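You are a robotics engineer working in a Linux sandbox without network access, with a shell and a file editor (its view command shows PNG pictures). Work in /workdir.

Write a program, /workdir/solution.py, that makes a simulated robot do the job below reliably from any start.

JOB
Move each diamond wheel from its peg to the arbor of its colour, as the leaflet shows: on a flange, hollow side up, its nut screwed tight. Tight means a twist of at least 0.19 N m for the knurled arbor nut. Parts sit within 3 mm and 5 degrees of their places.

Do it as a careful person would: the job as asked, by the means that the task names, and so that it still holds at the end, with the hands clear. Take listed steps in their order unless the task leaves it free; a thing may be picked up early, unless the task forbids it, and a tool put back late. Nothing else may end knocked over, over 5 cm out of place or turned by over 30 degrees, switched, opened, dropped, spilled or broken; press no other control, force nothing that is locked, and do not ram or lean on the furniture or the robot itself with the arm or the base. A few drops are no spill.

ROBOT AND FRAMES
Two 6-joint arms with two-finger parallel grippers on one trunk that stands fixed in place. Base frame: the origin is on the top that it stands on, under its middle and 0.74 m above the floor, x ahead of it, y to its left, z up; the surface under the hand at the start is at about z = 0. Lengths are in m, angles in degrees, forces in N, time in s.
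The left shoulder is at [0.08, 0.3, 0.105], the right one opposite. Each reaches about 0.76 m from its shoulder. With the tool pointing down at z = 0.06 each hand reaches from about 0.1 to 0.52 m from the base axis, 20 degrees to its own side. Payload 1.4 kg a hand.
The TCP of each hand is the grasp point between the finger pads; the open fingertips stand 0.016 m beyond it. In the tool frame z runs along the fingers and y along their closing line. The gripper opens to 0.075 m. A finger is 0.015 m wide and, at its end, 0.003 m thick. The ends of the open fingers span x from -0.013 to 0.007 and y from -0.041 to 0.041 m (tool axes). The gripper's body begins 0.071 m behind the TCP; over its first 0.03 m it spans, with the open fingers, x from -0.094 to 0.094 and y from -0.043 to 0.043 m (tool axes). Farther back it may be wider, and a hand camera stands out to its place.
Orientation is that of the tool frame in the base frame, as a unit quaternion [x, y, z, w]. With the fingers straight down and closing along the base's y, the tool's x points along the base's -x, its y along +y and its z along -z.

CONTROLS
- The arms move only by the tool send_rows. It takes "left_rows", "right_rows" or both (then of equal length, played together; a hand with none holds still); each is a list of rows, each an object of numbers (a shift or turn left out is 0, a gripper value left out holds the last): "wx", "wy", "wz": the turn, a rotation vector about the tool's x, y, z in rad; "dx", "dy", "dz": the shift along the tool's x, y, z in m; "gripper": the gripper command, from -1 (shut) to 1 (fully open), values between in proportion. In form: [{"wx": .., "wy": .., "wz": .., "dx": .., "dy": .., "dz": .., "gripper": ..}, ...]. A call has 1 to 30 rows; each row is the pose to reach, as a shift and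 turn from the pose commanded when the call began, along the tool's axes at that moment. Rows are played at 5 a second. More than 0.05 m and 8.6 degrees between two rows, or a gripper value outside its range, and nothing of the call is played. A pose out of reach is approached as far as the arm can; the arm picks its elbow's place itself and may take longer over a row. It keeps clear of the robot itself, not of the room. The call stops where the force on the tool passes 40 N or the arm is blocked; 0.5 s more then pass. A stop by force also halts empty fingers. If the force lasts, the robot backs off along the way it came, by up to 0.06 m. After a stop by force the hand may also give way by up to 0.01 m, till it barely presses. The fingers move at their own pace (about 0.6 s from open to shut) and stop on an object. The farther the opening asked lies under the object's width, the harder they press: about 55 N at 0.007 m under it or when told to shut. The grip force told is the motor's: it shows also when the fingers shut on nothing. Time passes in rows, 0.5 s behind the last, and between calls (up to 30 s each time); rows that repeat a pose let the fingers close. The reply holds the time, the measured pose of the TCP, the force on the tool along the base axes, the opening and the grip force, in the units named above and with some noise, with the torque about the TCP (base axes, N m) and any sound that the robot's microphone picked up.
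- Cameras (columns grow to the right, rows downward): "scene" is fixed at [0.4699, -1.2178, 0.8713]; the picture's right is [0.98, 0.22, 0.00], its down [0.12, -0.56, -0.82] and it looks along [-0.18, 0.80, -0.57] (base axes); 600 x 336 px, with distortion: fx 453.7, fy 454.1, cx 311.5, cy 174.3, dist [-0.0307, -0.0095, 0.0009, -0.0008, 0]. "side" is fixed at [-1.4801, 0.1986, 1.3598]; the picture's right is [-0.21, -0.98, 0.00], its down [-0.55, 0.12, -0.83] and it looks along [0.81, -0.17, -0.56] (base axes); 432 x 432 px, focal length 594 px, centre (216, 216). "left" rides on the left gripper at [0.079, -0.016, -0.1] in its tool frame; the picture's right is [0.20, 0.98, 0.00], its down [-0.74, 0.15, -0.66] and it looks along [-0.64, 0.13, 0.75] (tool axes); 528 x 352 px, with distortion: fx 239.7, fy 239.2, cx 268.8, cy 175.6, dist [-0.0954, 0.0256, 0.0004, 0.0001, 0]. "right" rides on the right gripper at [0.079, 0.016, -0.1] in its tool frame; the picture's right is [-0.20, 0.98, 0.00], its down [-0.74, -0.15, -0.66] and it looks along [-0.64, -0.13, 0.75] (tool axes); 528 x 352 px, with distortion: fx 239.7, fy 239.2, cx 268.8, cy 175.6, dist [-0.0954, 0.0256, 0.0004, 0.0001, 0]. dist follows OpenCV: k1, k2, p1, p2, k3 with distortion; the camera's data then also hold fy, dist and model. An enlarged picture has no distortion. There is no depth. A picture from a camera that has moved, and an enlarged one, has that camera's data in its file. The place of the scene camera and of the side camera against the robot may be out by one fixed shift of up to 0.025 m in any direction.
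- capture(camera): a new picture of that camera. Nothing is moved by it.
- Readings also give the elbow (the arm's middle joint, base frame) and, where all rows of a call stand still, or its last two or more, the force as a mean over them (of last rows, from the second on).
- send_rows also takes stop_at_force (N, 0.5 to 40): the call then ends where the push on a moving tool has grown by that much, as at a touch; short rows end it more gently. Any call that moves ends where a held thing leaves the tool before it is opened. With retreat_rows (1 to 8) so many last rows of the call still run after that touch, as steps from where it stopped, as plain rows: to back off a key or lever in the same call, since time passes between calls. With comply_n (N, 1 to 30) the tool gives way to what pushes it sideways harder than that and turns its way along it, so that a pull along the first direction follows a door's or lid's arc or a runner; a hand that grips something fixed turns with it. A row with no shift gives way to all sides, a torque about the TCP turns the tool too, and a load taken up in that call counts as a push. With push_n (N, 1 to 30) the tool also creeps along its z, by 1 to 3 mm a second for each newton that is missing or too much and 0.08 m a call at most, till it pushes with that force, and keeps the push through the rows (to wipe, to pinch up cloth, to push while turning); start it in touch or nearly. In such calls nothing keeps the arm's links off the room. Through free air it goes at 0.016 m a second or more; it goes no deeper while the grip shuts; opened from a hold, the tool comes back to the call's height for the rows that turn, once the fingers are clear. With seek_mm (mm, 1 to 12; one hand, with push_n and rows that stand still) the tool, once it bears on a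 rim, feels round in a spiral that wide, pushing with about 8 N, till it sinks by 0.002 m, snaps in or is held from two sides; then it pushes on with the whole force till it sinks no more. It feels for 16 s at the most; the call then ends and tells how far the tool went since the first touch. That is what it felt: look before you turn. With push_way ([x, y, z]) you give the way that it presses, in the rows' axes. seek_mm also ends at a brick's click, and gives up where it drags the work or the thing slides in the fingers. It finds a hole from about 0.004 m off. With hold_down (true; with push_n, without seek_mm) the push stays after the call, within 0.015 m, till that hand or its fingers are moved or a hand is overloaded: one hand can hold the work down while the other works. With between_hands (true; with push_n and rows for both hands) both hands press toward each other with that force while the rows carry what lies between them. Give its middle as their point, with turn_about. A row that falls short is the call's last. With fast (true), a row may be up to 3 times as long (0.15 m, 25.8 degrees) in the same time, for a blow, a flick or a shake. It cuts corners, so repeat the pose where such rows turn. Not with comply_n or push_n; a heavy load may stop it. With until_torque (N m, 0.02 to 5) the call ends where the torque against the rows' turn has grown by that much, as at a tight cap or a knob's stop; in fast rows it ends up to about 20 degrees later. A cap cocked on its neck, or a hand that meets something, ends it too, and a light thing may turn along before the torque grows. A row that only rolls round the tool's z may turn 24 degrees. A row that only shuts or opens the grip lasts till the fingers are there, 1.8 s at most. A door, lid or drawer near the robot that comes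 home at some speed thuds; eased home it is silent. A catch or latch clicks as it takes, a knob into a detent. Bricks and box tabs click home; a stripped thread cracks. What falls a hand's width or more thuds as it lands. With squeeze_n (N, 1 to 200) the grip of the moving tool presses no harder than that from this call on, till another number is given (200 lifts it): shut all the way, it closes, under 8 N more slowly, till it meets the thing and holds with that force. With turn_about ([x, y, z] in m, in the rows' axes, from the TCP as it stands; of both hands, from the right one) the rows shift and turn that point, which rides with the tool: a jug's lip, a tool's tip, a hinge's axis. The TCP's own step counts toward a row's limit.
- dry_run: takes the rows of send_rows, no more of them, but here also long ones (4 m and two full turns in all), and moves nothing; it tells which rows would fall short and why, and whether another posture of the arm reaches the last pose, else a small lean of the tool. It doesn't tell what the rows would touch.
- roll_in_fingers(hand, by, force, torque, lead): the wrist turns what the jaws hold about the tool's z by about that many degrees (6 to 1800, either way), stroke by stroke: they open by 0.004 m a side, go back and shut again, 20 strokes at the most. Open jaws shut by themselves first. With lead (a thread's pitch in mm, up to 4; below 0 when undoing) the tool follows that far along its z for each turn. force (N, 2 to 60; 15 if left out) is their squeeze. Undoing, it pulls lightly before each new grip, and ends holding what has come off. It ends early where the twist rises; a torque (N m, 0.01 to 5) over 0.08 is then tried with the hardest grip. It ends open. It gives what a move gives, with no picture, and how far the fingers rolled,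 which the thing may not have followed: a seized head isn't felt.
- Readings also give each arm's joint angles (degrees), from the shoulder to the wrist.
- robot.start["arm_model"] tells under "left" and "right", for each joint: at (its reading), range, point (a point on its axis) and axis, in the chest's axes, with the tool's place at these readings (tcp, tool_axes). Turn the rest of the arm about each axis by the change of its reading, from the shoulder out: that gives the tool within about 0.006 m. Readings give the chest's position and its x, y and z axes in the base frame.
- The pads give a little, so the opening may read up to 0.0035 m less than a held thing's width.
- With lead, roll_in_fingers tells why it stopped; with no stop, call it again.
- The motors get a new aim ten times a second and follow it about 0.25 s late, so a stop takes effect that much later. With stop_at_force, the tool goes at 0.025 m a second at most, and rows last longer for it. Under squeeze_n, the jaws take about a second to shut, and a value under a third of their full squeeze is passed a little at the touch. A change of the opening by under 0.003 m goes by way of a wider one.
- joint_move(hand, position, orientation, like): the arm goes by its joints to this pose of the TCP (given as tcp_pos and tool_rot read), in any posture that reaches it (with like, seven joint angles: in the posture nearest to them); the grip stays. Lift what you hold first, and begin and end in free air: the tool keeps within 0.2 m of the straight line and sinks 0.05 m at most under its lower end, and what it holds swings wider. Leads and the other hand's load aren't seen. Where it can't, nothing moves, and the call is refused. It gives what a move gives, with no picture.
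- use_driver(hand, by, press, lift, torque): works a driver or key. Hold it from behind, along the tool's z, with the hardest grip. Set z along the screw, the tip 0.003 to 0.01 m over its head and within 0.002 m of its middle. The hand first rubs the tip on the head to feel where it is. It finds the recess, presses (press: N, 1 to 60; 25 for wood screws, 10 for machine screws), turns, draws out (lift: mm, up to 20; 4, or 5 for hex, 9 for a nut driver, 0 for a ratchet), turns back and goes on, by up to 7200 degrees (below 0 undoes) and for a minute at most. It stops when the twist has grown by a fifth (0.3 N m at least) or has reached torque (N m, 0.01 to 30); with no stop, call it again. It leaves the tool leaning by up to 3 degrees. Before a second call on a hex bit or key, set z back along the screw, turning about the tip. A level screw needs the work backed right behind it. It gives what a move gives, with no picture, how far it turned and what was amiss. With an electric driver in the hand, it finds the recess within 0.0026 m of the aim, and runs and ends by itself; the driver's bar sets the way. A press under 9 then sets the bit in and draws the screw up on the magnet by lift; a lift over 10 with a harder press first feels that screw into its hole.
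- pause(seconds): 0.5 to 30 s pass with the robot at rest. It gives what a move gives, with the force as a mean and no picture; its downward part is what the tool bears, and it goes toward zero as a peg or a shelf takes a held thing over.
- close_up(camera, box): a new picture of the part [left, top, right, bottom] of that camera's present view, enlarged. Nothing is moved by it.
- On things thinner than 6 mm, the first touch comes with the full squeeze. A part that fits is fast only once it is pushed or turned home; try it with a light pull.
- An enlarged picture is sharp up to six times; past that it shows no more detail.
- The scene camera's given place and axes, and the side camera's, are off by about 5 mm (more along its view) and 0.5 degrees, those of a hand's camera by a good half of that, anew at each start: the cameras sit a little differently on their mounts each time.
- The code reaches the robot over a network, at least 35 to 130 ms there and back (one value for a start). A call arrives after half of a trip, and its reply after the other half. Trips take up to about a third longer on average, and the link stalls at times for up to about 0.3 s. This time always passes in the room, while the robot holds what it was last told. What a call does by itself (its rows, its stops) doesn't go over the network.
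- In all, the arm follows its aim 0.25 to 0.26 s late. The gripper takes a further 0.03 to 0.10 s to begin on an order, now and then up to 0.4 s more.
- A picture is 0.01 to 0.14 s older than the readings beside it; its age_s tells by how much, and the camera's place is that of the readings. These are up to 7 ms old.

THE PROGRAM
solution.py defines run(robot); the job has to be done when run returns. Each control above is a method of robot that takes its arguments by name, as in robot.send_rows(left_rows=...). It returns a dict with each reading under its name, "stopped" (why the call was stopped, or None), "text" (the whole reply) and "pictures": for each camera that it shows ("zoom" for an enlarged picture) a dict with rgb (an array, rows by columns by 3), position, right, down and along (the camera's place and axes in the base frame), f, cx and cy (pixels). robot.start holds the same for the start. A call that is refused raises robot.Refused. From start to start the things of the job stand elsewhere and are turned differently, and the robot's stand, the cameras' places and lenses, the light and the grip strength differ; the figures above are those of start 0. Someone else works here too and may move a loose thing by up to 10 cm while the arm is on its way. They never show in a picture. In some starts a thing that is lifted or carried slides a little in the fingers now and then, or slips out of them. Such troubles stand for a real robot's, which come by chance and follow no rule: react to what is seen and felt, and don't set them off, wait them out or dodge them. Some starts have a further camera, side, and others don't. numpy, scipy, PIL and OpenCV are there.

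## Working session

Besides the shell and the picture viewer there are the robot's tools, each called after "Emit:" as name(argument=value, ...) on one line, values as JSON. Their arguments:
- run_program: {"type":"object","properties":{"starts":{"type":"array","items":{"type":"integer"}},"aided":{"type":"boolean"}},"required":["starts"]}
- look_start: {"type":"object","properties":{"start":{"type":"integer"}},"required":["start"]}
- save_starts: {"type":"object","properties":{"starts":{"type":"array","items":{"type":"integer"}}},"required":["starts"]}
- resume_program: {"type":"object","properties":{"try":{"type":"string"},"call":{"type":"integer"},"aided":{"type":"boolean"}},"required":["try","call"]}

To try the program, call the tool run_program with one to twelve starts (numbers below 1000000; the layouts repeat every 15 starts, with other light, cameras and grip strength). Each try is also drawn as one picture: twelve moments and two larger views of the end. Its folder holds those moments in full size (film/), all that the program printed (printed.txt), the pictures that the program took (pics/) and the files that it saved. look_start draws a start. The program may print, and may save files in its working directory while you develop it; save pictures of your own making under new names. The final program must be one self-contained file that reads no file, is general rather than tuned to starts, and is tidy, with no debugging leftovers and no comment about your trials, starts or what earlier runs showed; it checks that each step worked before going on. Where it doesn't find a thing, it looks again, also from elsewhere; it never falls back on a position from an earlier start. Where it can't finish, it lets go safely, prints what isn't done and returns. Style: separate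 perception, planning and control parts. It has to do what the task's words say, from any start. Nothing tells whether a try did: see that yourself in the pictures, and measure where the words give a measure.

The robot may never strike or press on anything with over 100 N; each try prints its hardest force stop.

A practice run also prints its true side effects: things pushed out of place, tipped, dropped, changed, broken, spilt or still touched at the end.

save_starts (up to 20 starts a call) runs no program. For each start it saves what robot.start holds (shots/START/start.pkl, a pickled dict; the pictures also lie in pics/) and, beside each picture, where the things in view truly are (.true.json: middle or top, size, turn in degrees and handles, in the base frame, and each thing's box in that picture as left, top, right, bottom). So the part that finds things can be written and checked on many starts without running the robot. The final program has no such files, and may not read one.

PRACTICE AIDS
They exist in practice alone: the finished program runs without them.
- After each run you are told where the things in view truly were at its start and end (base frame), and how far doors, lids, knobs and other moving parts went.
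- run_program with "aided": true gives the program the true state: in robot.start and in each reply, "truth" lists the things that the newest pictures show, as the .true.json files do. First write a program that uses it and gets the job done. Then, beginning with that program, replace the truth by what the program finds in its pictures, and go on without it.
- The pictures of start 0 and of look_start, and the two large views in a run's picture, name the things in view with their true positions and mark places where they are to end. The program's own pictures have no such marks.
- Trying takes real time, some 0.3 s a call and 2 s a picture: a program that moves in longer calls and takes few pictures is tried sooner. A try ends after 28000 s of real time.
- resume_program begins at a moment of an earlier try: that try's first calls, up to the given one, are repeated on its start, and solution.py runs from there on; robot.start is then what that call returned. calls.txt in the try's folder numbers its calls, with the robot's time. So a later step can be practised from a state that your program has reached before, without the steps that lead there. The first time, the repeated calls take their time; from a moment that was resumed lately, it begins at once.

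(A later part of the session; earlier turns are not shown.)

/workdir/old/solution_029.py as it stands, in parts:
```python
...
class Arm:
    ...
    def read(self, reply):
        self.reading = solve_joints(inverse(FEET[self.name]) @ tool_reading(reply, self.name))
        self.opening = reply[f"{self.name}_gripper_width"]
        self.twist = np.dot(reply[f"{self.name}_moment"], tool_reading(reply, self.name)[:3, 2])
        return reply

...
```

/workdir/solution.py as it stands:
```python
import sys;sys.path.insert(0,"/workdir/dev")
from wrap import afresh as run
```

Emit:
resume_program(try="029_start121", call=58, aided=true)

```text
start 121: the program ran to its end; ended at 632 s after 366 calls; force stops 0; side effects: none; picture: runs/034_start121/film.png
truly, at the start (base frame, m): backing flange middle [0.102, 0.039, 0.007], turned -13.0 degrees; green diamond wheel middle [0.449, -0.053, 0.038], turned -45.0 degrees; backing flange middle [0.378, 0.241, 0.007], turned -52.0 degrees; red diamond wheel middle [0.541, -0.145, 0.038], turned -45.0 degrees; backing flange middle [0.195, 0.177, 0.007], turned -77.0 degrees; blue diamond wheel middle [0.357, 0.039, 0.038], turned -45.0 degrees; knurled arbor nut middle [0.509, -0.216, 0.022], turned 140.0 degrees; knurled arbor nut middle [0.622, -0.262, 0.022], turned 162.0 degrees; knurled arbor nut middle [0.318, -0.301, 0.022], turned 102.0 degrees; clamp disc middle [0.679, -0.445, 0.013], turned -5.0 degrees; wheel magazine leaflet middle [0.603, 0.018, 0.133], turned -47.0 degrees; grinding segment middle [0.758, -0.55, 0.049], turned 45.0 degrees
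truly, at the end (base frame, m): backing flange middle [0.255, -0.064, 0.035], turned 99.0 degrees; green diamond wheel middle [0.449, -0.053, 0.038], turned -45.0 degrees; backing flange middle [0.347, -0.156, 0.035], turned 120.0 degrees; red diamond wheel middle [0.541, -0.145, 0.038], turned -45.0 degrees; backing flange middle [0.438, -0.248, 0.035], turned -145.0 degrees; blue diamond wheel middle [0.357, 0.039, 0.038], turned -45.0 degrees; knurled arbor nut middle [0.509, -0.216, 0.022], turned 140.0 degrees; knurled arbor nut middle [0.622, -0.262, 0.022], turned 162.0 degrees; knurled arbor nut middle [0.318, -0.301, 0.022], turned 102.0 degrees
the flange did not come along. [164, 281, 310]x3; the left arm finds no free way. [203]x1; out of reach. [212, 294]x2; no flange can be brought to its arbor. [312]x1; Not done: the wheel of the green arbor. [366]x1; Not done: the wheel of the red arbor. [366]x1; Not done: the wheel of the blue arbor. [366]x1; Not done: the nut of the green arbor. [366]x1; Not done: the nut of the red arbor. [366]x1; Not done: the nut of the blue arbor. [366]x1; calls 366
```

```bash
cd /workdir; ./br 034_start121 100 603 'LOAD|ident|fingers True|jaws' | cut -c1-130 | head -40
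```

```text
#129 PLAN flange [-337.4 -101.7 0 ] -> blue arbor 'left', 0.77, -35.0, 0.0, [-67, 28, 98, 77, 27, -47], [-319.9, -71.4, 0 ]
#150 PLAN flange [-337.4 -101.7 0 ] -> blue arbor 'left', 1.02, 40.0, 0.0, [-76, -15, 137, 31, 31, 45], [-319.9, -71.4, 0 ]
#155 MEASURE flange True 0.52 [-337.7 -101.3 0.2] lean 0.06 ts [ 1.1 1.7 -0.2] tilt 0
#164 LOSE flange [-319.9 -71.4 0 ] measure ts [-16 -29 -0] tilt 0
#164 MEASURE flange False 0.54 [-319.9 -71.4 0 ] lean 0.04 ts [-16 -29 -0] tilt 0
#164 PRINT the flange did not come along.
#170 PLAN flange [-343.2 129 0 ] -> blue arbor 'right', 0.44, 15.0, 75.0, [74, 49, 50, 63, -3, -1], [130, 0, 28]
#179 MEASURE flange True 0.83 [-343.5 128.2 1.2] lean 0.04 ts [ 1.3 -0.1 -1.2] tilt 0
#200 MEASURE flange True 0.87 [129.9 -0.4 28.2] lean 0.06 seat blue arbor ts [ 0.2 -0.3 -0.2] tilt 0
#200 PLAN flange [-259 305 0] -> red arbor 'left', 1.55, 0.0, 75.0, [ -5, 22, 96, 64, -0, -41], [-280, -0, 0]
#203 PRINT the left arm finds no free way.
#203 PLAN flange [-337.5 -96.6 -0.1] -> red arbor 'left', -0.34, 40.0, 0.0, [-75, -13, 134, 37, 35, 55], [-320 , -66.3, -0.1]
#209 MEASURE flange True 0.45 [-338.2 -99.8 0.1] lean 0.06 ts [ 2.3 -0.6 -0.1] tilt 0
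#212 PRINT the left arm was stopped: out of reach.
#216 PLAN flange [-259 305 0] -> red arbor 'left', 1.65, 0.0, 75.0, [ -3, 18, 101, 62, -1, -69], [-280, -0, 0]
#222 MEASURE flange True 0.73 [-258.6 302.8 0.7] lean 0.14 ts [ 0.6 -0.1 -0.7] tilt 0
#236 MEASURE flange True 0.77 [-280.5 0.1 -0.8] lean 0.13 ts [ 1.2 -0.1 0.8] tilt 0
#236 PLAN flange [-280.5 0.1 -0.8] -> red arbor 'right', 0.02, 0.0, 75.0, [77, 28, 86, 64, -3, -7], [ 0, 0, 28]
#245 MEASURE flange True 0.78 [-280.2 0.8 -0.1] lean 0.17 ts [ 0.9 -0.8 0.1] tilt 0
#266 MEASURE flange True 0.85 [ 0.2 0.2 27.9] lean 0.02 seat red arbor ts [ 0.5 -0.1 0.1] tilt 0
#266 PLAN flange [-338.2 -99.8 0.1] -> green arbor 'left', 0.81, -35.0, 0.0, [-65, 24, 103, 76, 30, -49], [-320.7, -69.4, 0.1]
#274 MEASURE flange True 0.39 [-337.8 -99.4 -0.3] lean 0.05 ts [ 1.9 -1 0.3] tilt 0
#281 LOSE flange [-320.7 -69.4 0.1] measure ts [-13.8 -29.5 -0.1] tilt 0
#281 MEASURE flange False 0.48 [-320.7 -69.4 0.1] lean 0.06 ts [-13.8 -29.5 -0.1] tilt 0
#281 PRINT the flange did not come along.
#286 PLAN flange [-336.8 -97.2 -0 ] -> green arbor 'left', -0.33, 40.0, 0.0, [-76, -16, 137, 32, 31, 45], [-319.3, -66.9, -0 ]
#292 MEASURE flange True 0.54 [-336.3 -101 0.2] lean 0.02 ts [ 1.8 2 -0.2] tilt 0
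#294 PRINT the left arm was stopped: out of reach.
#298 PLAN flange [-336.3 -101 0.2] -> green arbor 'left', 0.89, -35.0, 0.0, [-62, 16, 114, 66, 34, -63], [-318.8, -70.7, 0.2]
#303 MEASURE flange True 0.5 [-337.4 -99.7 -0.1] lean 0.02 ts [2.9 0.8 0.1] tilt 0
#310 MEASURE flange True 0.9 [-333.6 -95.7 -0.7] lean 14.42 ts [2.1 2.6 0.9] tilt 0
#310 PRINT the flange did not come along.
#312 PLAN flange [-333.6 -95.7 -0.7] -> green arbor None
#312 LOSE flange [-333.6 -95.7 -0.7] start_afresh ts [2.1 2.6 0.9] tilt 0
#312 PRINT no flange can be brought to its arbor.
#318 PLAN flange [-331.7 -92.9 -0 ] -> green arbor 'left', -1.58, -10.0, 0.0, [-83, 21, 95, 74, 4, -14], [-314.2, -62.6, -0 ]
#323 MEASURE flange True 0.78 [-331.6 -92.2 0.2] lean 0.08 ts [ 1.4 0.3 -0.2] tilt 0
#331 MEASURE flange True 0.89 [-319.1 -72.3 -0.5] lean 0.1 ts [1.6 1.6 0.5] tilt 0
#331 PLAN flange [-319.1 -72.3 -0.5] -> green arbor 'right', 1.92, -30.0, 75.0, [ 72, 34, 87, 77, -25, 43], [-130, 0, 28]
#340 MEASURE flange True 0.91 [-317.5 -70.6 -2 ] lean 0.19 ts [ 0 -0.1 2 ] tilt 0
```

```bash
cd /workdir && cat final.sh && ./final.sh && wc solution.py && awk 'length>120' solution.py | head; python -m pyflakes solution.py 2>&1 | head; python -c "import ast;ast.parse(open('solution.py').read())"; diff old/solution_029.py solution.py | head -400
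```

```text
#!/bin/sh
cd /workdir; python - <<'P'
import glob
open('solution.py','w').write('\n\n\n'.join(open(p).read().strip('\n') for p in sorted(glob.glob('src/*.py')))+'\n')
P
python -c "import ast;ast.parse(open('/workdir/solution.py').read())" && wc -l solution.py
2226 solution.py
  2226  14747 116431 solution.py
python3.13: No module named pyflakes
262a263,266
> TRUNK_BASE = Shape(
>     tubes=[(0, 50.5, 0, 48), (0, 45, 48, 66), (0, 34, 66, 100)],
>     rings=[(50, 0, NEAR, GREY, EITHER)],
>     walls=[(50, 1, 44, GREY, EITHER)])
678,679c682,688
< def outline_share(shot, part, frame, others):
<     """How much of a part's outline shows, each side counting alike; a third may be hidden."""
---
> def unhidden(rows, eye, others):
>     """Which edge rows the eye sees past some things."""
>     return ~np.any([body.shape.hides(local(body.pose, rows[:, :3]), local(body.pose, eye)) for body in others], 0)
> 
> 
> def outline_share(shot, part, frame, others, hidden):
>     """How much of a part's outline shows, each side counting alike; a share of it may be hidden."""
685,688c694,695
<     shown = shot.views[-1].shows(local(shot.camera, rows[:, :3]))
<     for body in others:
<         shown &= ~body.shape.hides(local(body.pose, rows[:, :3]), local(body.pose, eye))
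<     return max(weights @ (rises * shown), 0) / max(weights @ shown, 2 / 3)
---
>     shown = shot.views[-1].shows(local(shot.camera, rows[:, :3])) & unhidden(rows, eye, others)
>     return max(weights @ (rises * shown), 0) / max(weights @ shown, 1 - hidden)
698,699c705,706
< def slide_match(shot, part, frames, span):
<     """Slide each pose over the level to where the part's edges show most; best first."""
---
> def slide_match(shot, part, frames, span, others=()):
>     """Slide each pose over the level to where the part's edges show most, past other things; best first."""
704c711,712
<         score = edge_rises(shot, rows, slides, 1.8 * MM) @ side_weights(shot, rows)
---
>         weights = side_weights(shot, rows) * unhidden(rows, eye, others)
>         score = edge_rises(shot, rows, slides, 1.8 * MM) @ weights / max(weights.sum(), 1 / 3)
896c904,905
<             likeness = np.sqrt(support * outline_share(shot, part, fit.poses[trial], others))
---
>             hidden, doubt = (2 / 3, 0.08) if self.room.is_tucked(fit.poses[trial]) else (1 / 3, 0)
>             likeness = np.sqrt(support * outline_share(shot, part, fit.poses[trial], others, hidden)) - doubt
1001a1011,1012
>             if match.likeness < SURE and name in FEET and part.kind == "flange":
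>                 match = self.find_tucked(name, shot, part)
1015a1027,1036
>     def find_tucked(self, name, shot, part):
>         """The match of a flange that has a side under the trunk's base."""
>         trunk = self.room.trunk
>         if not shot.views[0].shows(local(shot.camera, trunk.at)):
>             return Match(0, None)
>         shot = self.enlarge(name, shot, ball_round(trunk.at, 0.09))
>         shot = shot._replace(camera=fit_scene(shot.views, shot.camera, LOOSE, [trunk], 10 * MM).camera)
>         frames = [shift(*trunk.at + far * MM * out) for far in (42, 54, 66) for out in circle(24)]
>         return self.best_fit(shot, part, slide_match(shot, part, frames, 7.5 * MM, [trunk])[:3], LOOSE)
> 
1060c1081
<         self.stand = stand           # the pose of the robot's base frame
---
>         self.trunk = Body("trunk", TRUNK_BASE, stand)                # its frame is the robot's base frame
1070c1091
<         return self.fixtures + self.parts
---
>         return self.fixtures + self.parts + [self.trunk]
1132c1153
<         return np.minimum(self.distance(points, ignore), trunk_distance(local(self.stand, points)))
---
>         return np.minimum(self.distance(points, ignore), trunk_distance(local(self.trunk.pose, points)))
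1136c1157,1163
<         return trunk_distance(local(self.stand, points)) < -12 * MM
---
>         points = local(self.trunk.pose, points)
>         return (trunk_distance(points) < -12 * MM) | (TRUNK_BASE.distance(points) < -3 * MM)
> 
>     def is_tucked(self, frame):
>         """Whether a part at a pose stands on the bench with a good deal of it under the trunk's base."""
>         at = frame[:3, 3] - self.trunk.at
>         return lean(frame) < 2 * DEG and abs(at[2]) < 3 * MM and length(at) < TRUNK_BASE.radius + 8 * MM
1147c1174
<         hidden = self.covered(core.reshape(-1, 3), eye, [part]).reshape(core.shape[:3]).sum(-1) > 3
---
>         hidden = self.covered(core.reshape(-1, 3), eye, [part, self.trunk]).reshape(core.shape[:3]).sum(-1) > 3
1257c1284
<         body = np.minimum(trunk_distance(local(self.room.stand, rest)), trunk_distance(as_read))
---
>         body = np.minimum(trunk_distance(local(self.room.trunk.pose, rest)), trunk_distance(as_read))
1508,1510c1535,1537
<     spot = shift(*part.at + 21 * MM * out + UP * FLANGE.height)
<     options = []
<     for arm, tilt in itertools.product(arms, np.arange(-45, 51, 5) * DEG):
---
>     rim = part.at + FLANGE.radius * outs[outs @ out > 0.5]
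>     options, goal = [], Goal(shift(*0.035 * out) @ part.pose, PICK_RISE, None)
>     for arm, tilt, inset in itertools.product(arms, np.arange(-45, 51, 5) * DEG, (4 * MM, 8 * MM)):
1512c1539,1540
<         for way in reaches(arm.mover, touch, spot, PICK_RISE, [part])[:1]:
---
>         spot = shift(*part.at + (FLANGE.radius - inset) * out + UP * FLANGE.height)
>         for way in reaches(arm.mover, touch, spot, PICK_RISE, [part]):
1514c1542,1543
<             options.append(Transfer(way.cost, arm, pick, Goal(shift(*0.035 * out) @ part.pose, PICK_RISE, None)))
---
>             hidden = ~room.in_sight(rim, (arm.model.tool(way.joints) @ arm.model.lens())[:3, 3], [part])
>             options.append(Transfer(way.cost + 8 * hidden.mean() - inset / (3 * MM), arm, pick, goal))
1578c1607
<         self.model = Calibration(room.stand @ FEET[name], mount)
---
>         self.model = Calibration(room.trunk.pose @ FEET[name], mount)
1787c1816,1818
<         if not self.eyes.measure(arm, part) or len(self.room.missing) > missing or part.seat in self.room.arbors:
---
>         if not self.eyes.measure(arm, part):
>             arm.mover.shunned.append(pick.joints)                    # it may be hidden from here
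>         if len(self.room.missing) > missing or part.seat in self.room.arbors:
1969,1970c2000,2001
<     shots = {name: Shot([views[name]], room.stand @ cameras[name], spread((3 if name in FEET else 1) * DEG, 19 * MM))
<              for name in views}
---
>     shots = {name: Shot([view], inverse(plate) @ cameras[name], spread((3 if name in FEET else 1) * DEG, 19 * MM))
>              for name, view in views.items()}
1980c2011
<         fit = fit_scene(shot.views, camera, shot.cov, room.bodies(), 5 * MM)
---
>         fit = fit_scene(shot.views, camera, shot.cov, room.bodies(), 5 * MM, room.marks())
1989c2020
<     room.stand = inverse(hinge(2, np.arctan2(row[1], row[0]), plates[:, :3, 3].mean(0) * (1, 1, 0)))
---
>     room.trunk.pose = inverse(hinge(2, np.arctan2(row[1], row[0]), plates[:, :3, 3].mean(0) * (1, 1, 0)))
2035,2036c2066,2068
<                 as_read = self.room.stand @ FEET[arm.name] @ link_poses(MIDDLE_POSTURE)[-1]
<                 self.room.stand = shift(*gap(as_read, arm.model.tool(MIDDLE_POSTURE))[3:5]) @ self.room.stand
---
>                 trunk = self.room.trunk
>                 as_read = trunk.pose @ FEET[arm.name] @ link_poses(MIDDLE_POSTURE)[-1]
>                 trunk.pose = shift(*gap(as_read, arm.model.tool(MIDDLE_POSTURE))[3:5]) @ trunk.pose
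2063,2067c2095,2097
<         room, below = self.room, list(SHAPES)[:list(SHAPES).index(kind)]
<         arbors = [a for a in room.arbors if not room.on(a, kind) and all(room.on(a, lower) for lower in below)]
<         pairs = [(part, arbor) for part in room.all_of(kind) for arbor in arbors
<                  if part.seat not in room.arbors and part.colour in (None, arbor.colour)]
<         foot = self.arms[0].model.foot[:3, 3]
---
>         room, foot = self.room, self.arms[0].model.foot[:3, 3]
>         pairs = [(part, arbor) for part in room.all_of(kind) for arbor in self.awaiting(kind)
>                  if part.seat not in room.arbors and part.colour in (None, arbor.colour) and not room.on(arbor, kind)]
2122c2152,2153
<             arm.rise(STUD_TOP + HOVER - low)
---
>             off_trunk = (arm.tool[:3, 3] - self.room.trunk.at) * (1, 1, 0)
>             arm.rise(STUD_TOP + HOVER - low, UP + 0.35 * unit(off_trunk) * (length(off_trunk) < 0.09))
2145a2177,2181
>     def awaiting(self, kind):
>         """The arbors on which that kind of part is the next thing to do."""
>         below = list(SHAPES)[:list(SHAPES).index(kind)]
>         return [arbor for arbor in self.undone(kind) if all(self.room.on(arbor, lower) for lower in below)]
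> 
2161c2197
<                 if not self.undone(kind) or self.setbacks[kind] > 4:
---
>                 if not self.awaiting(kind) or self.setbacks[kind] > 4:
```

```bash
cd /workdir && cp solution.py old/solution_035.py && rm -rf old/src_1025 && cp -r src old/src_1025 && md5sum solution.py
```

```text
96eac75ff4b30ad04bab99400ef61b46  solution.py
```

Emit:
run_program(starts=[132,133,134,135,136,137,138,139,140,141,142,143])

```text
start 132: the program ran to its end; ended at 982 s after 516 calls; force stops 0; side effects: none; picture: runs/035_start132/film.png
truly, at the start (base frame, m): backing flange middle [0.27, 0.549, 0.007], turned -88.0 degrees; green diamond wheel middle [0.38, 0.295, 0.038], turned -90.0 degrees; backing flange middle [0.015, 0.467, 0.007], turned -52.0 degrees; red diamond wheel middle [0.38, 0.165, 0.038], turned -90.0 degrees; backing flange middle [0.517, 0.588, 0.007], turned 21.0 degrees; blue diamond wheel middle [0.38, 0.425, 0.038], turned -90.0 degrees; knurled arbor nut middle [0.322, 0.08, 0.022], turned 55.0 degrees; knurled arbor nut middle [0.482, 0.004, 0.022], turned -36.0 degrees; knurled arbor nut middle [0.308, 0.322, 0.022], turned 89.0 degrees; grinding segment middle [0.402, -0.275, 0.049], turned 0.0 degrees; grinding segment middle [0.363, -0.275, 0.049], turned 0.0 degrees; grinding segment middle [0.324, -0.275, 0.049], turned 0.0 degrees; grinding segment middle [0.285, -0.275, 0.049], turned 0.0 degrees; wheel magazine leaflet middle [0.548, 0.311, 0.133], turned -93.0 degrees; segment holder middle [0.305, -0.275, 0.011], turned -90.0 degrees; grinding segment middle [0.246, -0.275, 0.049], turned 0.0 degrees
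truly, at the end (base frame, m): backing flange middle [0.235, 0.165, 0.035], turned -173.0 degrees; green diamond wheel middle [0.235, 0.425, 0.056], turned -58.0 degrees; backing flange middle [0.235, 0.425, 0.035], turned -142.0 degrees; red diamond wheel middle [0.235, 0.296, 0.056], turned -68.0 degrees; backing flange middle [0.235, 0.295, 0.035], turned -77.0 degrees; blue diamond wheel middle [0.235, 0.165, 0.056], turned -146.0 degrees; knurled arbor nut middle [0.235, 0.295, 0.072], turned -159.0 degrees; knurled arbor nut middle [0.235, 0.165, 0.072], turned -44.0 degrees; knurled arbor nut middle [0.235, 0.425, 0.072], turned 119.0 degrees; wedge holder middle [0.305, -0.666, 0.009], turned -90.0 degrees
Setback: the left arm was stopped: stopped in row 9 (left hand): the held thing left the tool; the commanded pose is now the measured one.
Setback: the left arm was stopped: stopped in row 19 (left hand): the held thing left the tool; the commanded pose is now the measured one.

start 133: the program ran to its end; ended at 922 s after 467 calls; force stops 0; side effects: none; picture: runs/035_start133/film.png
truly, at the start (base frame, m): backing flange middle [0.15, 0.049, 0.007], turned -106.0 degrees; green diamond wheel middle [0.449, -0.053, 0.038], turned -45.0 degrees; backing flange middle [0.229, -0.236, 0.007], turned -172.0 degrees; red diamond wheel middle [0.54, -0.144, 0.038], turned -44.0 degrees; backing flange middle [0.264, 0.127, 0.007], turned -139.0 degrees; blue diamond wheel middle [0.357, 0.039, 0.038], turned -45.0 degrees; knurled arbor nut middle [0.427, -0.373, 0.022], turned -38.0 degrees; knurled arbor nut middle [0.518, -0.365, 0.022], turned -60.0 degrees; knurled arbor nut middle [0.634, -0.28, 0.022], turned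 27.0 degrees; clamp disc middle [0.679, -0.445, 0.013], turned -5.0 degrees; wheel magazine leaflet middle [0.572, 0.087, 0.133], turned -43.0 degrees; grinding segment middle [0.73, -0.578, 0.049], turned 45.0 degrees; grinding segment middle [0.758, -0.55, 0.049], turned 45.0 degrees
truly, at the end (base frame, m): backing flange middle [0.346, -0.156, 0.035], turned -160.0 degrees; green diamond wheel middle [0.254, -0.064, 0.056], turned -44.0 degrees; backing flange middle [0.439, -0.248, 0.035], turned -126.0 degrees; red diamond wheel middle [0.346, -0.156, 0.056], turned -96.0 degrees; backing flange middle [0.255, -0.064, 0.035], turned 116.0 degrees; blue diamond wheel middle [0.439, -0.247, 0.056], turned -102.0 degrees; knurled arbor nut middle [0.438, -0.247, 0.072], turned -23.0 degrees; knurled arbor nut middle [0.346, -0.156, 0.072], turned -113.0 degrees; knurled arbor nut middle [0.255, -0.064, 0.072], turned 71.0 degrees

start 134: the program ran to its end; ended at 923 s after 513 calls; force stops 0; side effects: none; picture: runs/035_start134/film.png
truly, at the start (base frame, m): backing flange middle [0.149, -0.143, 0.007], turned -75.0 degrees; green diamond wheel middle [0.414, -0.018, 0.038], turned -45.0 degrees; backing flange middle [0.174, 0.218, 0.007], turned 174.0 degrees; red diamond wheel middle [0.506, -0.11, 0.038], turned -45.0 degrees; backing flange middle [0.272, 0.247, 0.007], turned -125.0 degrees; blue diamond wheel middle [0.322, 0.074, 0.038], turned -45.0 degrees; knurled arbor nut middle [0.267, -0.34, 0.022], turned 124.0 degrees; knurled arbor nut middle [0.565, -0.22, 0.022], turned 33.0 degrees; knurled arbor nut middle [0.296, -0.249, 0.022], turned 69.0 degrees; clamp disc middle [0.643, -0.41, 0.013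], turned -5.0 degrees; wheel magazine leaflet middle [0.569, 0.074, 0.133], turned -46.0 degrees; grinding segment middle [0.695, -0.543, 0.049], turned 45.0 degrees; grinding segment middle [0.722, -0.515, 0.049], turned 45.0 degrees; grinding segment middle [0.75, -0.488, 0.049], turned 45.0 degrees; grinding segment middle [0.777, -0.46, 0.049], turned 45.0 degrees; segment holder middle [0.764, -0.474, 0.011], turned -45.0 degrees
truly, at the end (base frame, m): backing flange middle [0.403, -0.212, 0.035], turned -113.0 degrees; green diamond wheel middle [0.219, -0.029, 0.056], turned -34.0 degrees; backing flange middle [0.219, -0.028, 0.035], turned -5.0 degrees; red diamond wheel middle [0.311, -0.12, 0.056], turned -38.0 degrees; backing flange middle [0.311, -0.12, 0.035], turned -141.0 degrees; blue diamond wheel middle [0.403, -0.212, 0.056], turned -110.0 degrees; knurled arbor nut middle [0.403, -0.212, 0.072], turned 86.0 degrees; knurled arbor nut middle [0.311, -0.12, 0.072], turned 101.0 degrees; knurled arbor nut middle [0.219, -0.028, 0.072], turned 166.0 degrees

start 135: the program ran to its end; ended at 896 s after 461 calls; force stops 0; side effects: none; picture: runs/035_start135/film.png
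truly, at the start (base frame, m): backing flange middle [0.295, 0.209, 0.007], turned 123.0 degrees; green diamond wheel middle [0.414, -0.088, 0.038], turned -45.0 degrees; backing flange middle [0.142, -0.189, 0.007], turned 21.0 degrees; red diamond wheel middle [0.506, -0.18, 0.038], turned -45.0 degrees; backing flange middle [0.117, -0.043, 0.007], turned 101.0 degrees; blue diamond wheel middle [0.322, 0.004, 0.038], turned -45.0 degrees; knurled arbor nut middle [0.454, -0.438, 0.022], turned -40.0 degrees; knurled arbor nut middle [0.231, -0.302, 0.022], turned 4.0 degrees; knurled arbor nut middle [0.591, -0.288, 0.022], turned 117.0 degrees; clamp disc middle [0.643, -0.481, 0.013], turned -5.0 degrees; wheel magazine leaflet middle [0.541, 0.04, 0.133], turned -46.0 degrees; grinding segment middle [0.695, -0.613, 0.049], turned 45.0 degrees; grinding segment middle [0.722, -0.586, 0.049], turned 45.0 degrees; grinding segment middle [0.75, -0.558, 0.049], turned 45.0 degrees
truly, at the end (base frame, m): backing flange middle [0.219, -0.099, 0.035], turned 123.0 degrees; green diamond wheel middle [0.219, -0.099, 0.056], turned -32.0 degrees; backing flange middle [0.403, -0.283, 0.035], turned 14.0 degrees; red diamond wheel middle [0.311, -0.191, 0.056], turned -63.0 degrees; backing flange middle [0.311, -0.191, 0.035], turned 160.0 degrees; blue diamond wheel middle [0.403, -0.283, 0.056], turned -87.0 degrees; knurled arbor nut middle [0.311, -0.191, 0.072], turned -18.0 degrees; knurled arbor nut middle [0.403, -0.283, 0.072], turned 72.0 degrees; knurled arbor nut middle [0.219, -0.099, 0.072], turned 124.0 degrees

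start 136: the program ran to its end; ended at 920 s after 469 calls; force stops 0; side effects: none; picture: runs/035_start136/film.png
truly, at the start (base frame, m): backing flange middle [0.102, 0.039, 0.007], turned -13.0 degrees; green diamond wheel middle [0.449, -0.053, 0.038], turned -45.0 degrees; backing flange middle [0.378, 0.241, 0.007], turned -52.0 degrees; red diamond wheel middle [0.541, -0.145, 0.038], turned -45.0 degrees; backing flange middle [0.195, 0.177, 0.007], turned -77.0 degrees; blue diamond wheel middle [0.357, 0.039, 0.038], turned -45.0 degrees; knurled arbor nut middle [0.509, -0.216, 0.022], turned 140.0 degrees; knurled arbor nut middle [0.622, -0.262, 0.022], turned 162.0 degrees; knurled arbor nut middle [0.318, -0.301, 0.022], turned 102.0 degrees; clamp disc middle [0.679, -0.445, 0.013], turned -5.0 degrees; wheel magazine leaflet middle [0.603, 0.018, 0.133], turned -47.0 degrees; grinding segment middle [0.73, -0.578, 0.049], turned 45.0 degrees; grinding segment middle [0.758, -0.55, 0.049], turned 45.0 degrees
truly, at the end (base frame, m): backing flange middle [0.438, -0.248, 0.035], turned -104.0 degrees; green diamond wheel middle [0.255, -0.064, 0.056], turned -3.0 degrees; backing flange middle [0.254, -0.063, 0.035], turned 174.0 degrees; red diamond wheel middle [0.346, -0.155, 0.056], turned -33.0 degrees; backing flange middle [0.346, -0.156, 0.035], turned -33.0 degrees; blue diamond wheel middle [0.439, -0.248, 0.056], turned -73.0 degrees; knurled arbor nut middle [0.438, -0.247, 0.072], turned 87.0 degrees; knurled arbor nut middle [0.255, -0.064, 0.072], turned -130.0 degrees; knurled arbor nut middle [0.346, -0.156, 0.072], turned 139.0 degrees

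start 137: the program ran to its end; ended at 1020 s after 532 calls; force stops 1, the hardest at 40 N; side effects: none; picture: runs/035_start137/film.png
truly, at the start (base frame, m): backing flange middle [0.145, -0.199, 0.007], turned 21.0 degrees; green diamond wheel middle [0.449, -0.053, 0.038], turned -45.0 degrees; backing flange middle [0.109, 0.032, 0.007], turned 135.0 degrees; red diamond wheel middle [0.541, -0.145, 0.038], turned -45.0 degrees; backing flange middle [0.061, 0.134, 0.007], turned 172.0 degrees; blue diamond wheel middle [0.357, 0.039, 0.038], turned -45.0 degrees; knurled arbor nut middle [0.379, -0.418, 0.022], turned -180.0 degrees; knurled arbor nut middle [0.231, -0.297, 0.022], turned 84.0 degrees; knurled arbor nut middle [0.616, -0.311, 0.022], turned 155.0 degrees; wheel magazine leaflet middle [0.559, 0.088, 0.133], turned -42.0 degrees; clamp disc middle [0.679, -0.445, 0.013], turned -5.0 degrees; grinding segment middle [0.73, -0.578, 0.049], turned 45.0 degrees
truly, at the end (base frame, m): backing flange middle [0.438, -0.248, 0.035], turned 22.0 degrees; green diamond wheel middle [0.255, -0.064, 0.056], turned -28.0 degrees; backing flange middle [0.346, -0.156, 0.035], turned 83.0 degrees; red diamond wheel middle [0.346, -0.156, 0.056], turned -4.0 degrees; backing flange middle [0.254, -0.064, 0.035], turned 128.0 degrees; blue diamond wheel middle [0.438, -0.248, 0.056], turned -45.0 degrees; knurled arbor nut middle [0.346, -0.156, 0.072], turned -127.0 degrees; knurled arbor nut middle [0.438, -0.247, 0.072], turned 47.0 degrees; knurled arbor nut middle [0.255, -0.064, 0.072], turned -144.0 degrees
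Setback: the right arm finds no free way.
Setback: the right arm finds no free way.
Setback: the fingers did not get to the nut.
Setback: the right arm was stopped: stopped in row 8 (right hand): the force on the tool passed its limit at 40 N (the readings are from after the stop); the commanded pose is now the measured one.

start 138: the program ran to its end; ended at 979 s after 579 calls; force stops 0; side effects: none; picture: runs/035_start138/film.png
truly, at the start (base frame, m): backing flange middle [0.338, 0.208, 0.007], turned 78.0 degrees; green diamond wheel middle [0.414, -0.088, 0.038], turned -45.0 degrees; backing flange middle [0.124, -0.013, 0.007], turned 104.0 degrees; red diamond wheel middle [0.506, -0.18, 0.038], turned -45.0 degrees; backing flange middle [0.251, 0.243, 0.007], turned -150.0 degrees; blue diamond wheel middle [0.322, 0.004, 0.038], turned -45.0 degrees; knurled arbor nut middle [0.202, -0.235, 0.022], turned 137.0 degrees; knurled arbor nut middle [0.623, -0.304, 0.022], turned 166.0 degrees; knurled arbor nut middle [0.3, -0.457, 0.022], turned -110.0 degrees; clamp disc middle [0.643, -0.481, 0.013], turned -5.0 degrees; wheel magazine leaflet middle [0.542, 0.023, 0.133], turned -47.0 degrees; grinding segment middle [0.695, -0.613, 0.049], turned 45.0 degrees
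truly, at the end (base frame, m): backing flange middle [0.219, -0.099, 0.035], turned -109.0 degrees; green diamond wheel middle [0.22, -0.099, 0.056], turned 1.0 degrees; backing flange middle [0.403, -0.283, 0.035], turned 29.0 degrees; red diamond wheel middle [0.311, -0.191, 0.056], turned -41.0 degrees; backing flange middle [0.311, -0.191, 0.035], turned 165.0 degrees; blue diamond wheel middle [0.403, -0.283, 0.056], turned -85.0 degrees; knurled arbor nut middle [0.403, -0.283, 0.072], turned 144.0 degrees; knurled arbor nut middle [0.219, -0.099, 0.072], turned -127.0 degrees; knurled arbor nut middle [0.311, -0.191, 0.072], turned -49.0 degrees
Setback: the fingers did not get to the nut.

start 139: the program ran to its end; ended at 919 s after 483 calls; force stops 0; side effects: none; picture: runs/035_start139/film.png
truly, at the start (base frame, m): backing flange middle [0.23, -0.236, 0.007], turned -160.0 degrees; green diamond wheel middle [0.414, -0.088, 0.038], turned -45.0 degrees; backing flange middle [0.17, 0.116, 0.007], turned -54.0 degrees; red diamond wheel middle [0.505, -0.179, 0.038], turned -45.0 degrees; backing flange middle [0.198, 0.03, 0.007], turned 3.0 degrees; blue diamond wheel middle [0.322, 0.004, 0.038], turned -45.0 degrees; knurled arbor nut middle [0.581, -0.273, 0.022], turned -133.0 degrees; knurled arbor nut middle [0.571, -0.35, 0.022], turned 53.0 degrees; knurled arbor nut middle [0.666, -0.23, 0.022], turned -82.0 degrees; wheel magazine leaflet middle [0.551, 0.049, 0.133], turned -45.0 degrees; clamp disc middle [0.643, -0.481, 0.013], turned -5.0 degrees; grinding segment middle [0.695, -0.613, 0.049], turned 45.0 degrees; grinding segment middle [0.722, -0.586, 0.049], turned 45.0 degrees; grinding segment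 middle [0.75, -0.558, 0.049], turned 45.0 degrees
truly, at the end (base frame, m): backing flange middle [0.403, -0.283, 0.035], turned 132.0 degrees; green diamond wheel middle [0.219, -0.099, 0.056], turned -26.0 degrees; backing flange middle [0.22, -0.099, 0.035], turned -77.0 degrees; red diamond wheel middle [0.311, -0.191, 0.056], turned -21.0 degrees; backing flange middle [0.311, -0.191, 0.035], turned -27.0 degrees; blue diamond wheel middle [0.403, -0.283, 0.056], turned -100.0 degrees; knurled arbor nut middle [0.311, -0.191, 0.072], turned -111.0 degrees; knurled arbor nut middle [0.403, -0.283, 0.072], turned 61.0 degrees; knurled arbor nut middle [0.219, -0.099, 0.072], turned -43.0 degrees

start 140: the program ran to its end; ended at 897 s after 467 calls; force stops 0; side effects: none; picture: runs/035_start140/film.png
truly, at the start (base frame, m): backing flange middle [0.117, -0.084, 0.007], turned -151.0 degrees; green diamond wheel middle [0.449, -0.053, 0.038], turned -45.0 degrees; backing flange middle [0.073, 0.132, 0.007], turned -176.0 degrees; red diamond wheel middle [0.541, -0.145, 0.038], turned -45.0 degrees; backing flange middle [0.368, 0.209, 0.007], turned 85.0 degrees; blue diamond wheel middle [0.357, 0.039, 0.038], turned -45.0 degrees; knurled arbor nut middle [0.242, -0.296, 0.022], turned 49.0 degrees; knurled arbor nut middle [0.537, -0.315, 0.022], turned 24.0 degrees; knurled arbor nut middle [0.623, -0.328, 0.022], turned 36.0 degrees; clamp disc middle [0.679, -0.445, 0.013], turned -5.0 degrees; wheel magazine leaflet middle [0.606, 0.042, 0.133], turned -44.0 degrees; grinding segment middle [0.73, -0.578, 0.049], turned 45.0 degrees
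truly, at the end (base frame, m): backing flange middle [0.438, -0.248, 0.035], turned 130.0 degrees; green diamond wheel middle [0.254, -0.064, 0.056], turned -3.0 degrees; backing flange middle [0.347, -0.155, 0.035], turned 109.0 degrees; red diamond wheel middle [0.347, -0.155, 0.056], turned 33.0 degrees; backing flange middle [0.254, -0.063, 0.035], turned 92.0 degrees; blue diamond wheel middle [0.439, -0.247, 0.056], turned -56.0 degrees; knurled arbor nut middle [0.438, -0.247, 0.072], turned 86.0 degrees; knurled arbor nut middle [0.346, -0.156, 0.072], turned 164.0 degrees; knurled arbor nut middle [0.255, -0.064, 0.072], turned 89.0 degrees

start 141: the program ran to its end; ended at 934 s after 448 calls; force stops 0; side effects: none; picture: runs/035_start141/film.png
truly, at the start (base frame, m): backing flange middle [0.237, 0.167, 0.007], turned -16.0 degrees; green diamond wheel middle [0.414, -0.088, 0.038], turned -45.0 degrees; backing flange middle [0.188, 0.035, 0.007], turned -134.0 degrees; red diamond wheel middle [0.506, -0.18, 0.038], turned -45.0 degrees; backing flange middle [0.138, -0.242, 0.007], turned -63.0 degrees; blue diamond wheel middle [0.322, 0.004, 0.038], turned -45.0 degrees; knurled arbor nut middle [0.57, -0.367, 0.022], turned 83.0 degrees; knurled arbor nut middle [0.247, -0.447, 0.022], turned -91.0 degrees; knurled arbor nut middle [0.656, -0.314, 0.022], turned 136.0 degrees; wheel magazine leaflet middle [0.55, 0.032, 0.133], turned -48.0 degrees
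truly, at the end (base frame, m): backing flange middle [0.22, -0.099, 0.035], turned 81.0 degrees; green diamond wheel middle [0.219, -0.1, 0.056], turned -38.0 degrees; backing flange middle [0.311, -0.191, 0.035], turned -178.0 degrees; red diamond wheel middle [0.311, -0.191, 0.056], turned -76.0 degrees; backing flange middle [0.403, -0.282, 0.035], turned -138.0 degrees; blue diamond wheel middle [0.403, -0.283, 0.056], turned -99.0 degrees; knurled arbor nut middle [0.311, -0.191, 0.072], turned 120.0 degrees; knurled arbor nut middle [0.403, -0.283, 0.072], turned -1.0 degrees; knurled arbor nut middle [0.219, -0.099, 0.072], turned -172.0 degrees

start 142: the program ran to its end; ended at 910 s after 454 calls; force stops 0; side effects: none; picture: runs/035_start142/film.png
truly, at the start (base frame, m): backing flange middle [0.148, 0.008, 0.007], turned -160.0 degrees; green diamond wheel middle [0.449, -0.053, 0.038], turned -45.0 degrees; backing flange middle [0.159, 0.125, 0.007], turned 158.0 degrees; red diamond wheel middle [0.541, -0.145, 0.038], turned -45.0 degrees; backing flange middle [0.308, 0.157, 0.007], turned -42.0 degrees; blue diamond wheel middle [0.357, 0.039, 0.038], turned -45.0 degrees; knurled arbor nut middle [0.73, -0.264, 0.022], turned -34.0 degrees; knurled arbor nut middle [0.351, -0.354, 0.022], turned 55.0 degrees; knurled arbor nut middle [0.586, -0.26, 0.022], turned 47.0 degrees; clamp disc middle [0.679, -0.445, 0.013], turned -5.0 degrees; wheel magazine leaflet middle [0.592, 0.075, 0.133], turned -45.0 degrees; grinding segment middle [0.73, -0.578, 0.049], turned 45.0 degrees; grinding segment middle [0.758, -0.55, 0.049], turned 45.0 degrees
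truly, at the end (base frame, m): backing flange middle [0.438, -0.248, 0.035], turned 140.0 degrees; green diamond wheel middle [0.254, -0.064, 0.056], turned -50.0 degrees; backing flange middle [0.346, -0.156, 0.035], turned 142.0 degrees; red diamond wheel middle [0.346, -0.156, 0.056], turned -108.0 degrees; backing flange middle [0.254, -0.064, 0.035], turned -117.0 degrees; blue diamond wheel middle [0.439, -0.247, 0.056], turned -72.0 degrees; knurled arbor nut middle [0.255, -0.064, 0.072], turned 11.0 degrees; knurled arbor nut middle [0.438, -0.247, 0.072], turned 66.0 degrees; knurled arbor nut middle [0.346, -0.156, 0.072], turned 62.0 degrees
Setback: the right arm was stopped: stopped in row 9 (right hand): the held thing left the tool; the commanded pose is now the measured one.
Setback: a joint of the right arm fell short.

start 143: the program ran to its end; ended at 901 s after 455 calls; force stops 0; side effects: none; picture: runs/035_start143/film.png
truly, at the start (base frame, m): backing flange middle [0.182, 0.044, 0.007], turned 139.0 degrees; green diamond wheel middle [0.414, -0.088, 0.038], turned -45.0 degrees; backing flange middle [0.07, -0.097, 0.007], turned -141.0 degrees; red diamond wheel middle [0.506, -0.18, 0.038], turned -45.0 degrees; backing flange middle [0.207, 0.151, 0.007], turned -178.0 degrees; blue diamond wheel middle [0.322, 0.004, 0.038], turned -45.0 degrees; knurled arbor nut middle [0.389, -0.458, 0.022], turned -5.0 degrees; knurled arbor nut middle [0.532, -0.3, 0.022], turned -19.0 degrees; knurled arbor nut middle [0.678, -0.204, 0.022], turned -139.0 degrees; clamp disc middle [0.643, -0.481, 0.013], turned -5.0 degrees; wheel magazine leaflet middle [0.521, 0.05, 0.133], turned -47.0 degrees; grinding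 segment middle [0.695, -0.613, 0.049], turned 45.0 degrees; grinding segment middle [0.722, -0.586, 0.049], turned 45.0 degrees; grinding segment middle [0.75, -0.558, 0.049], turned 45.0 degrees
truly, at the end (base frame, m): backing flange middle [0.311, -0.191, 0.035], turned 87.0 degrees; green diamond wheel middle [0.219, -0.1, 0.056], turned -25.0 degrees; backing flange middle [0.403, -0.283, 0.035], turned -104.0 degrees; red diamond wheel middle [0.311, -0.191, 0.056], turned -54.0 degrees; backing flange middle [0.22, -0.099, 0.035], turned 159.0 degrees; blue diamond wheel middle [0.403, -0.283, 0.056], turned -96.0 degrees; knurled arbor nut middle [0.403, -0.283, 0.072], turned 25.0 degrees; knurled arbor nut middle [0.311, -0.191, 0.072], turned -94.0 degrees; knurled arbor nut middle [0.219, -0.099, 0.072], turned -86.0 degrees
```

View /workdir/runs/035_start137/film.png

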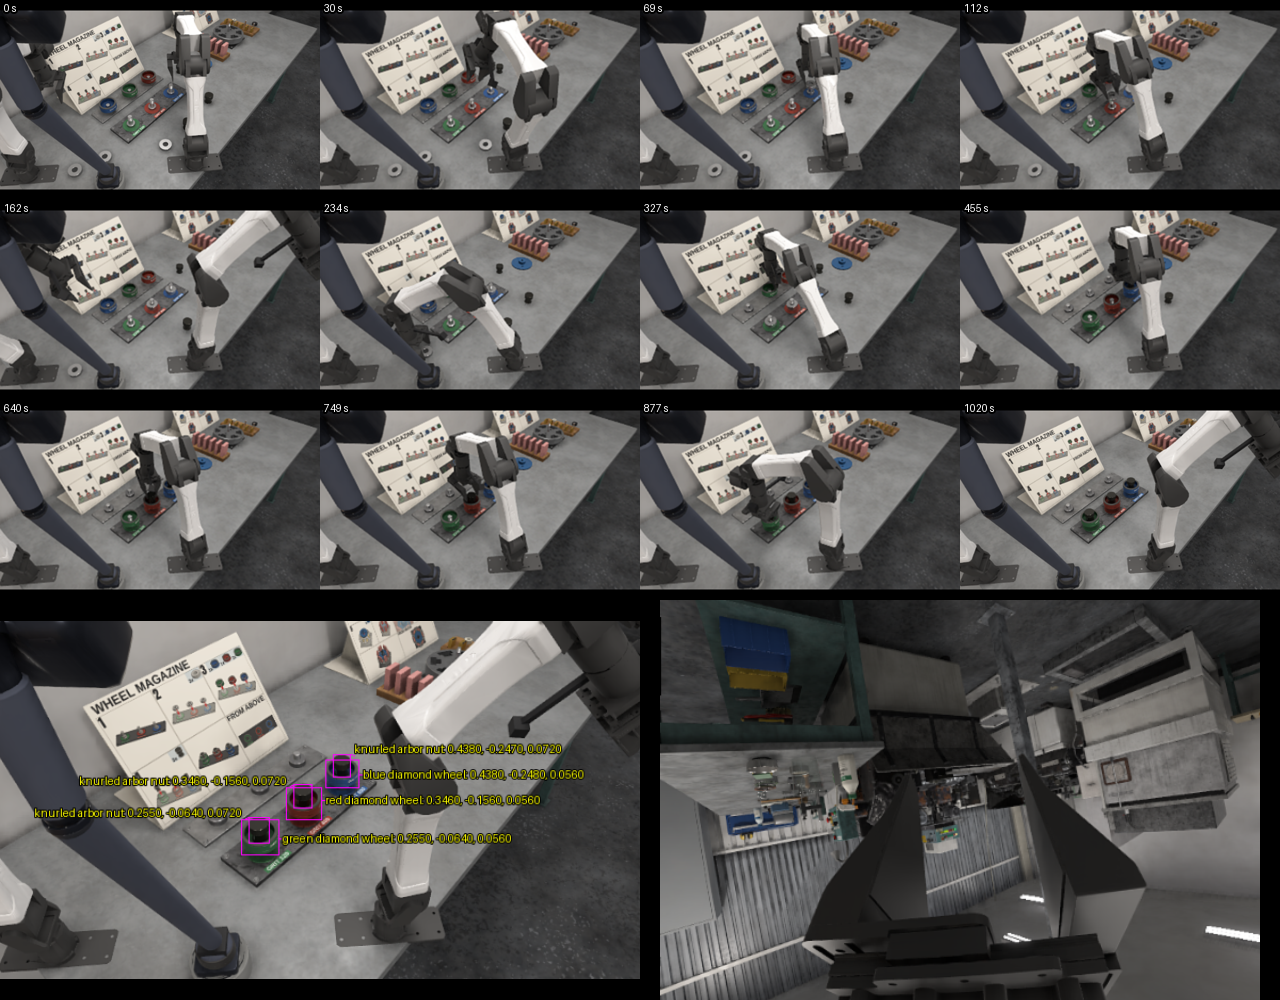

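```bash
cd /workdir; ls runs/035_start137; grep -n -i "roll_in" runs/035_start137/calls.txt | head -20; cat runs/035_start137/printed.txt; wc -l src/*.py
```

```text
calls.txt
film
film.png
pics
printed.txt
solution.py
Setback: the right arm finds no free way.
Setback: the right arm finds no free way.
Setback: the fingers did not get to the nut.
Setback: the right arm was stopped: stopped in row 8 (right hand): the force on the tool passed its limit at 40 N (the readings are from after the stop); the commanded pose is now the measured one.
   102 src/10_geometry.py
    47 src/15_kinematics.py
   186 src/20_shapes.py
   163 src/30_pictures.py
   214 src/35_search.py
    85 src/40_calibration.py
   250 src/45_eyes.py
   155 src/50_room.py
   169 src/55_motion.py
   204 src/60_grips.py
   186 src/70_arm.py
   456 src/80_job.py
  2217 total
```

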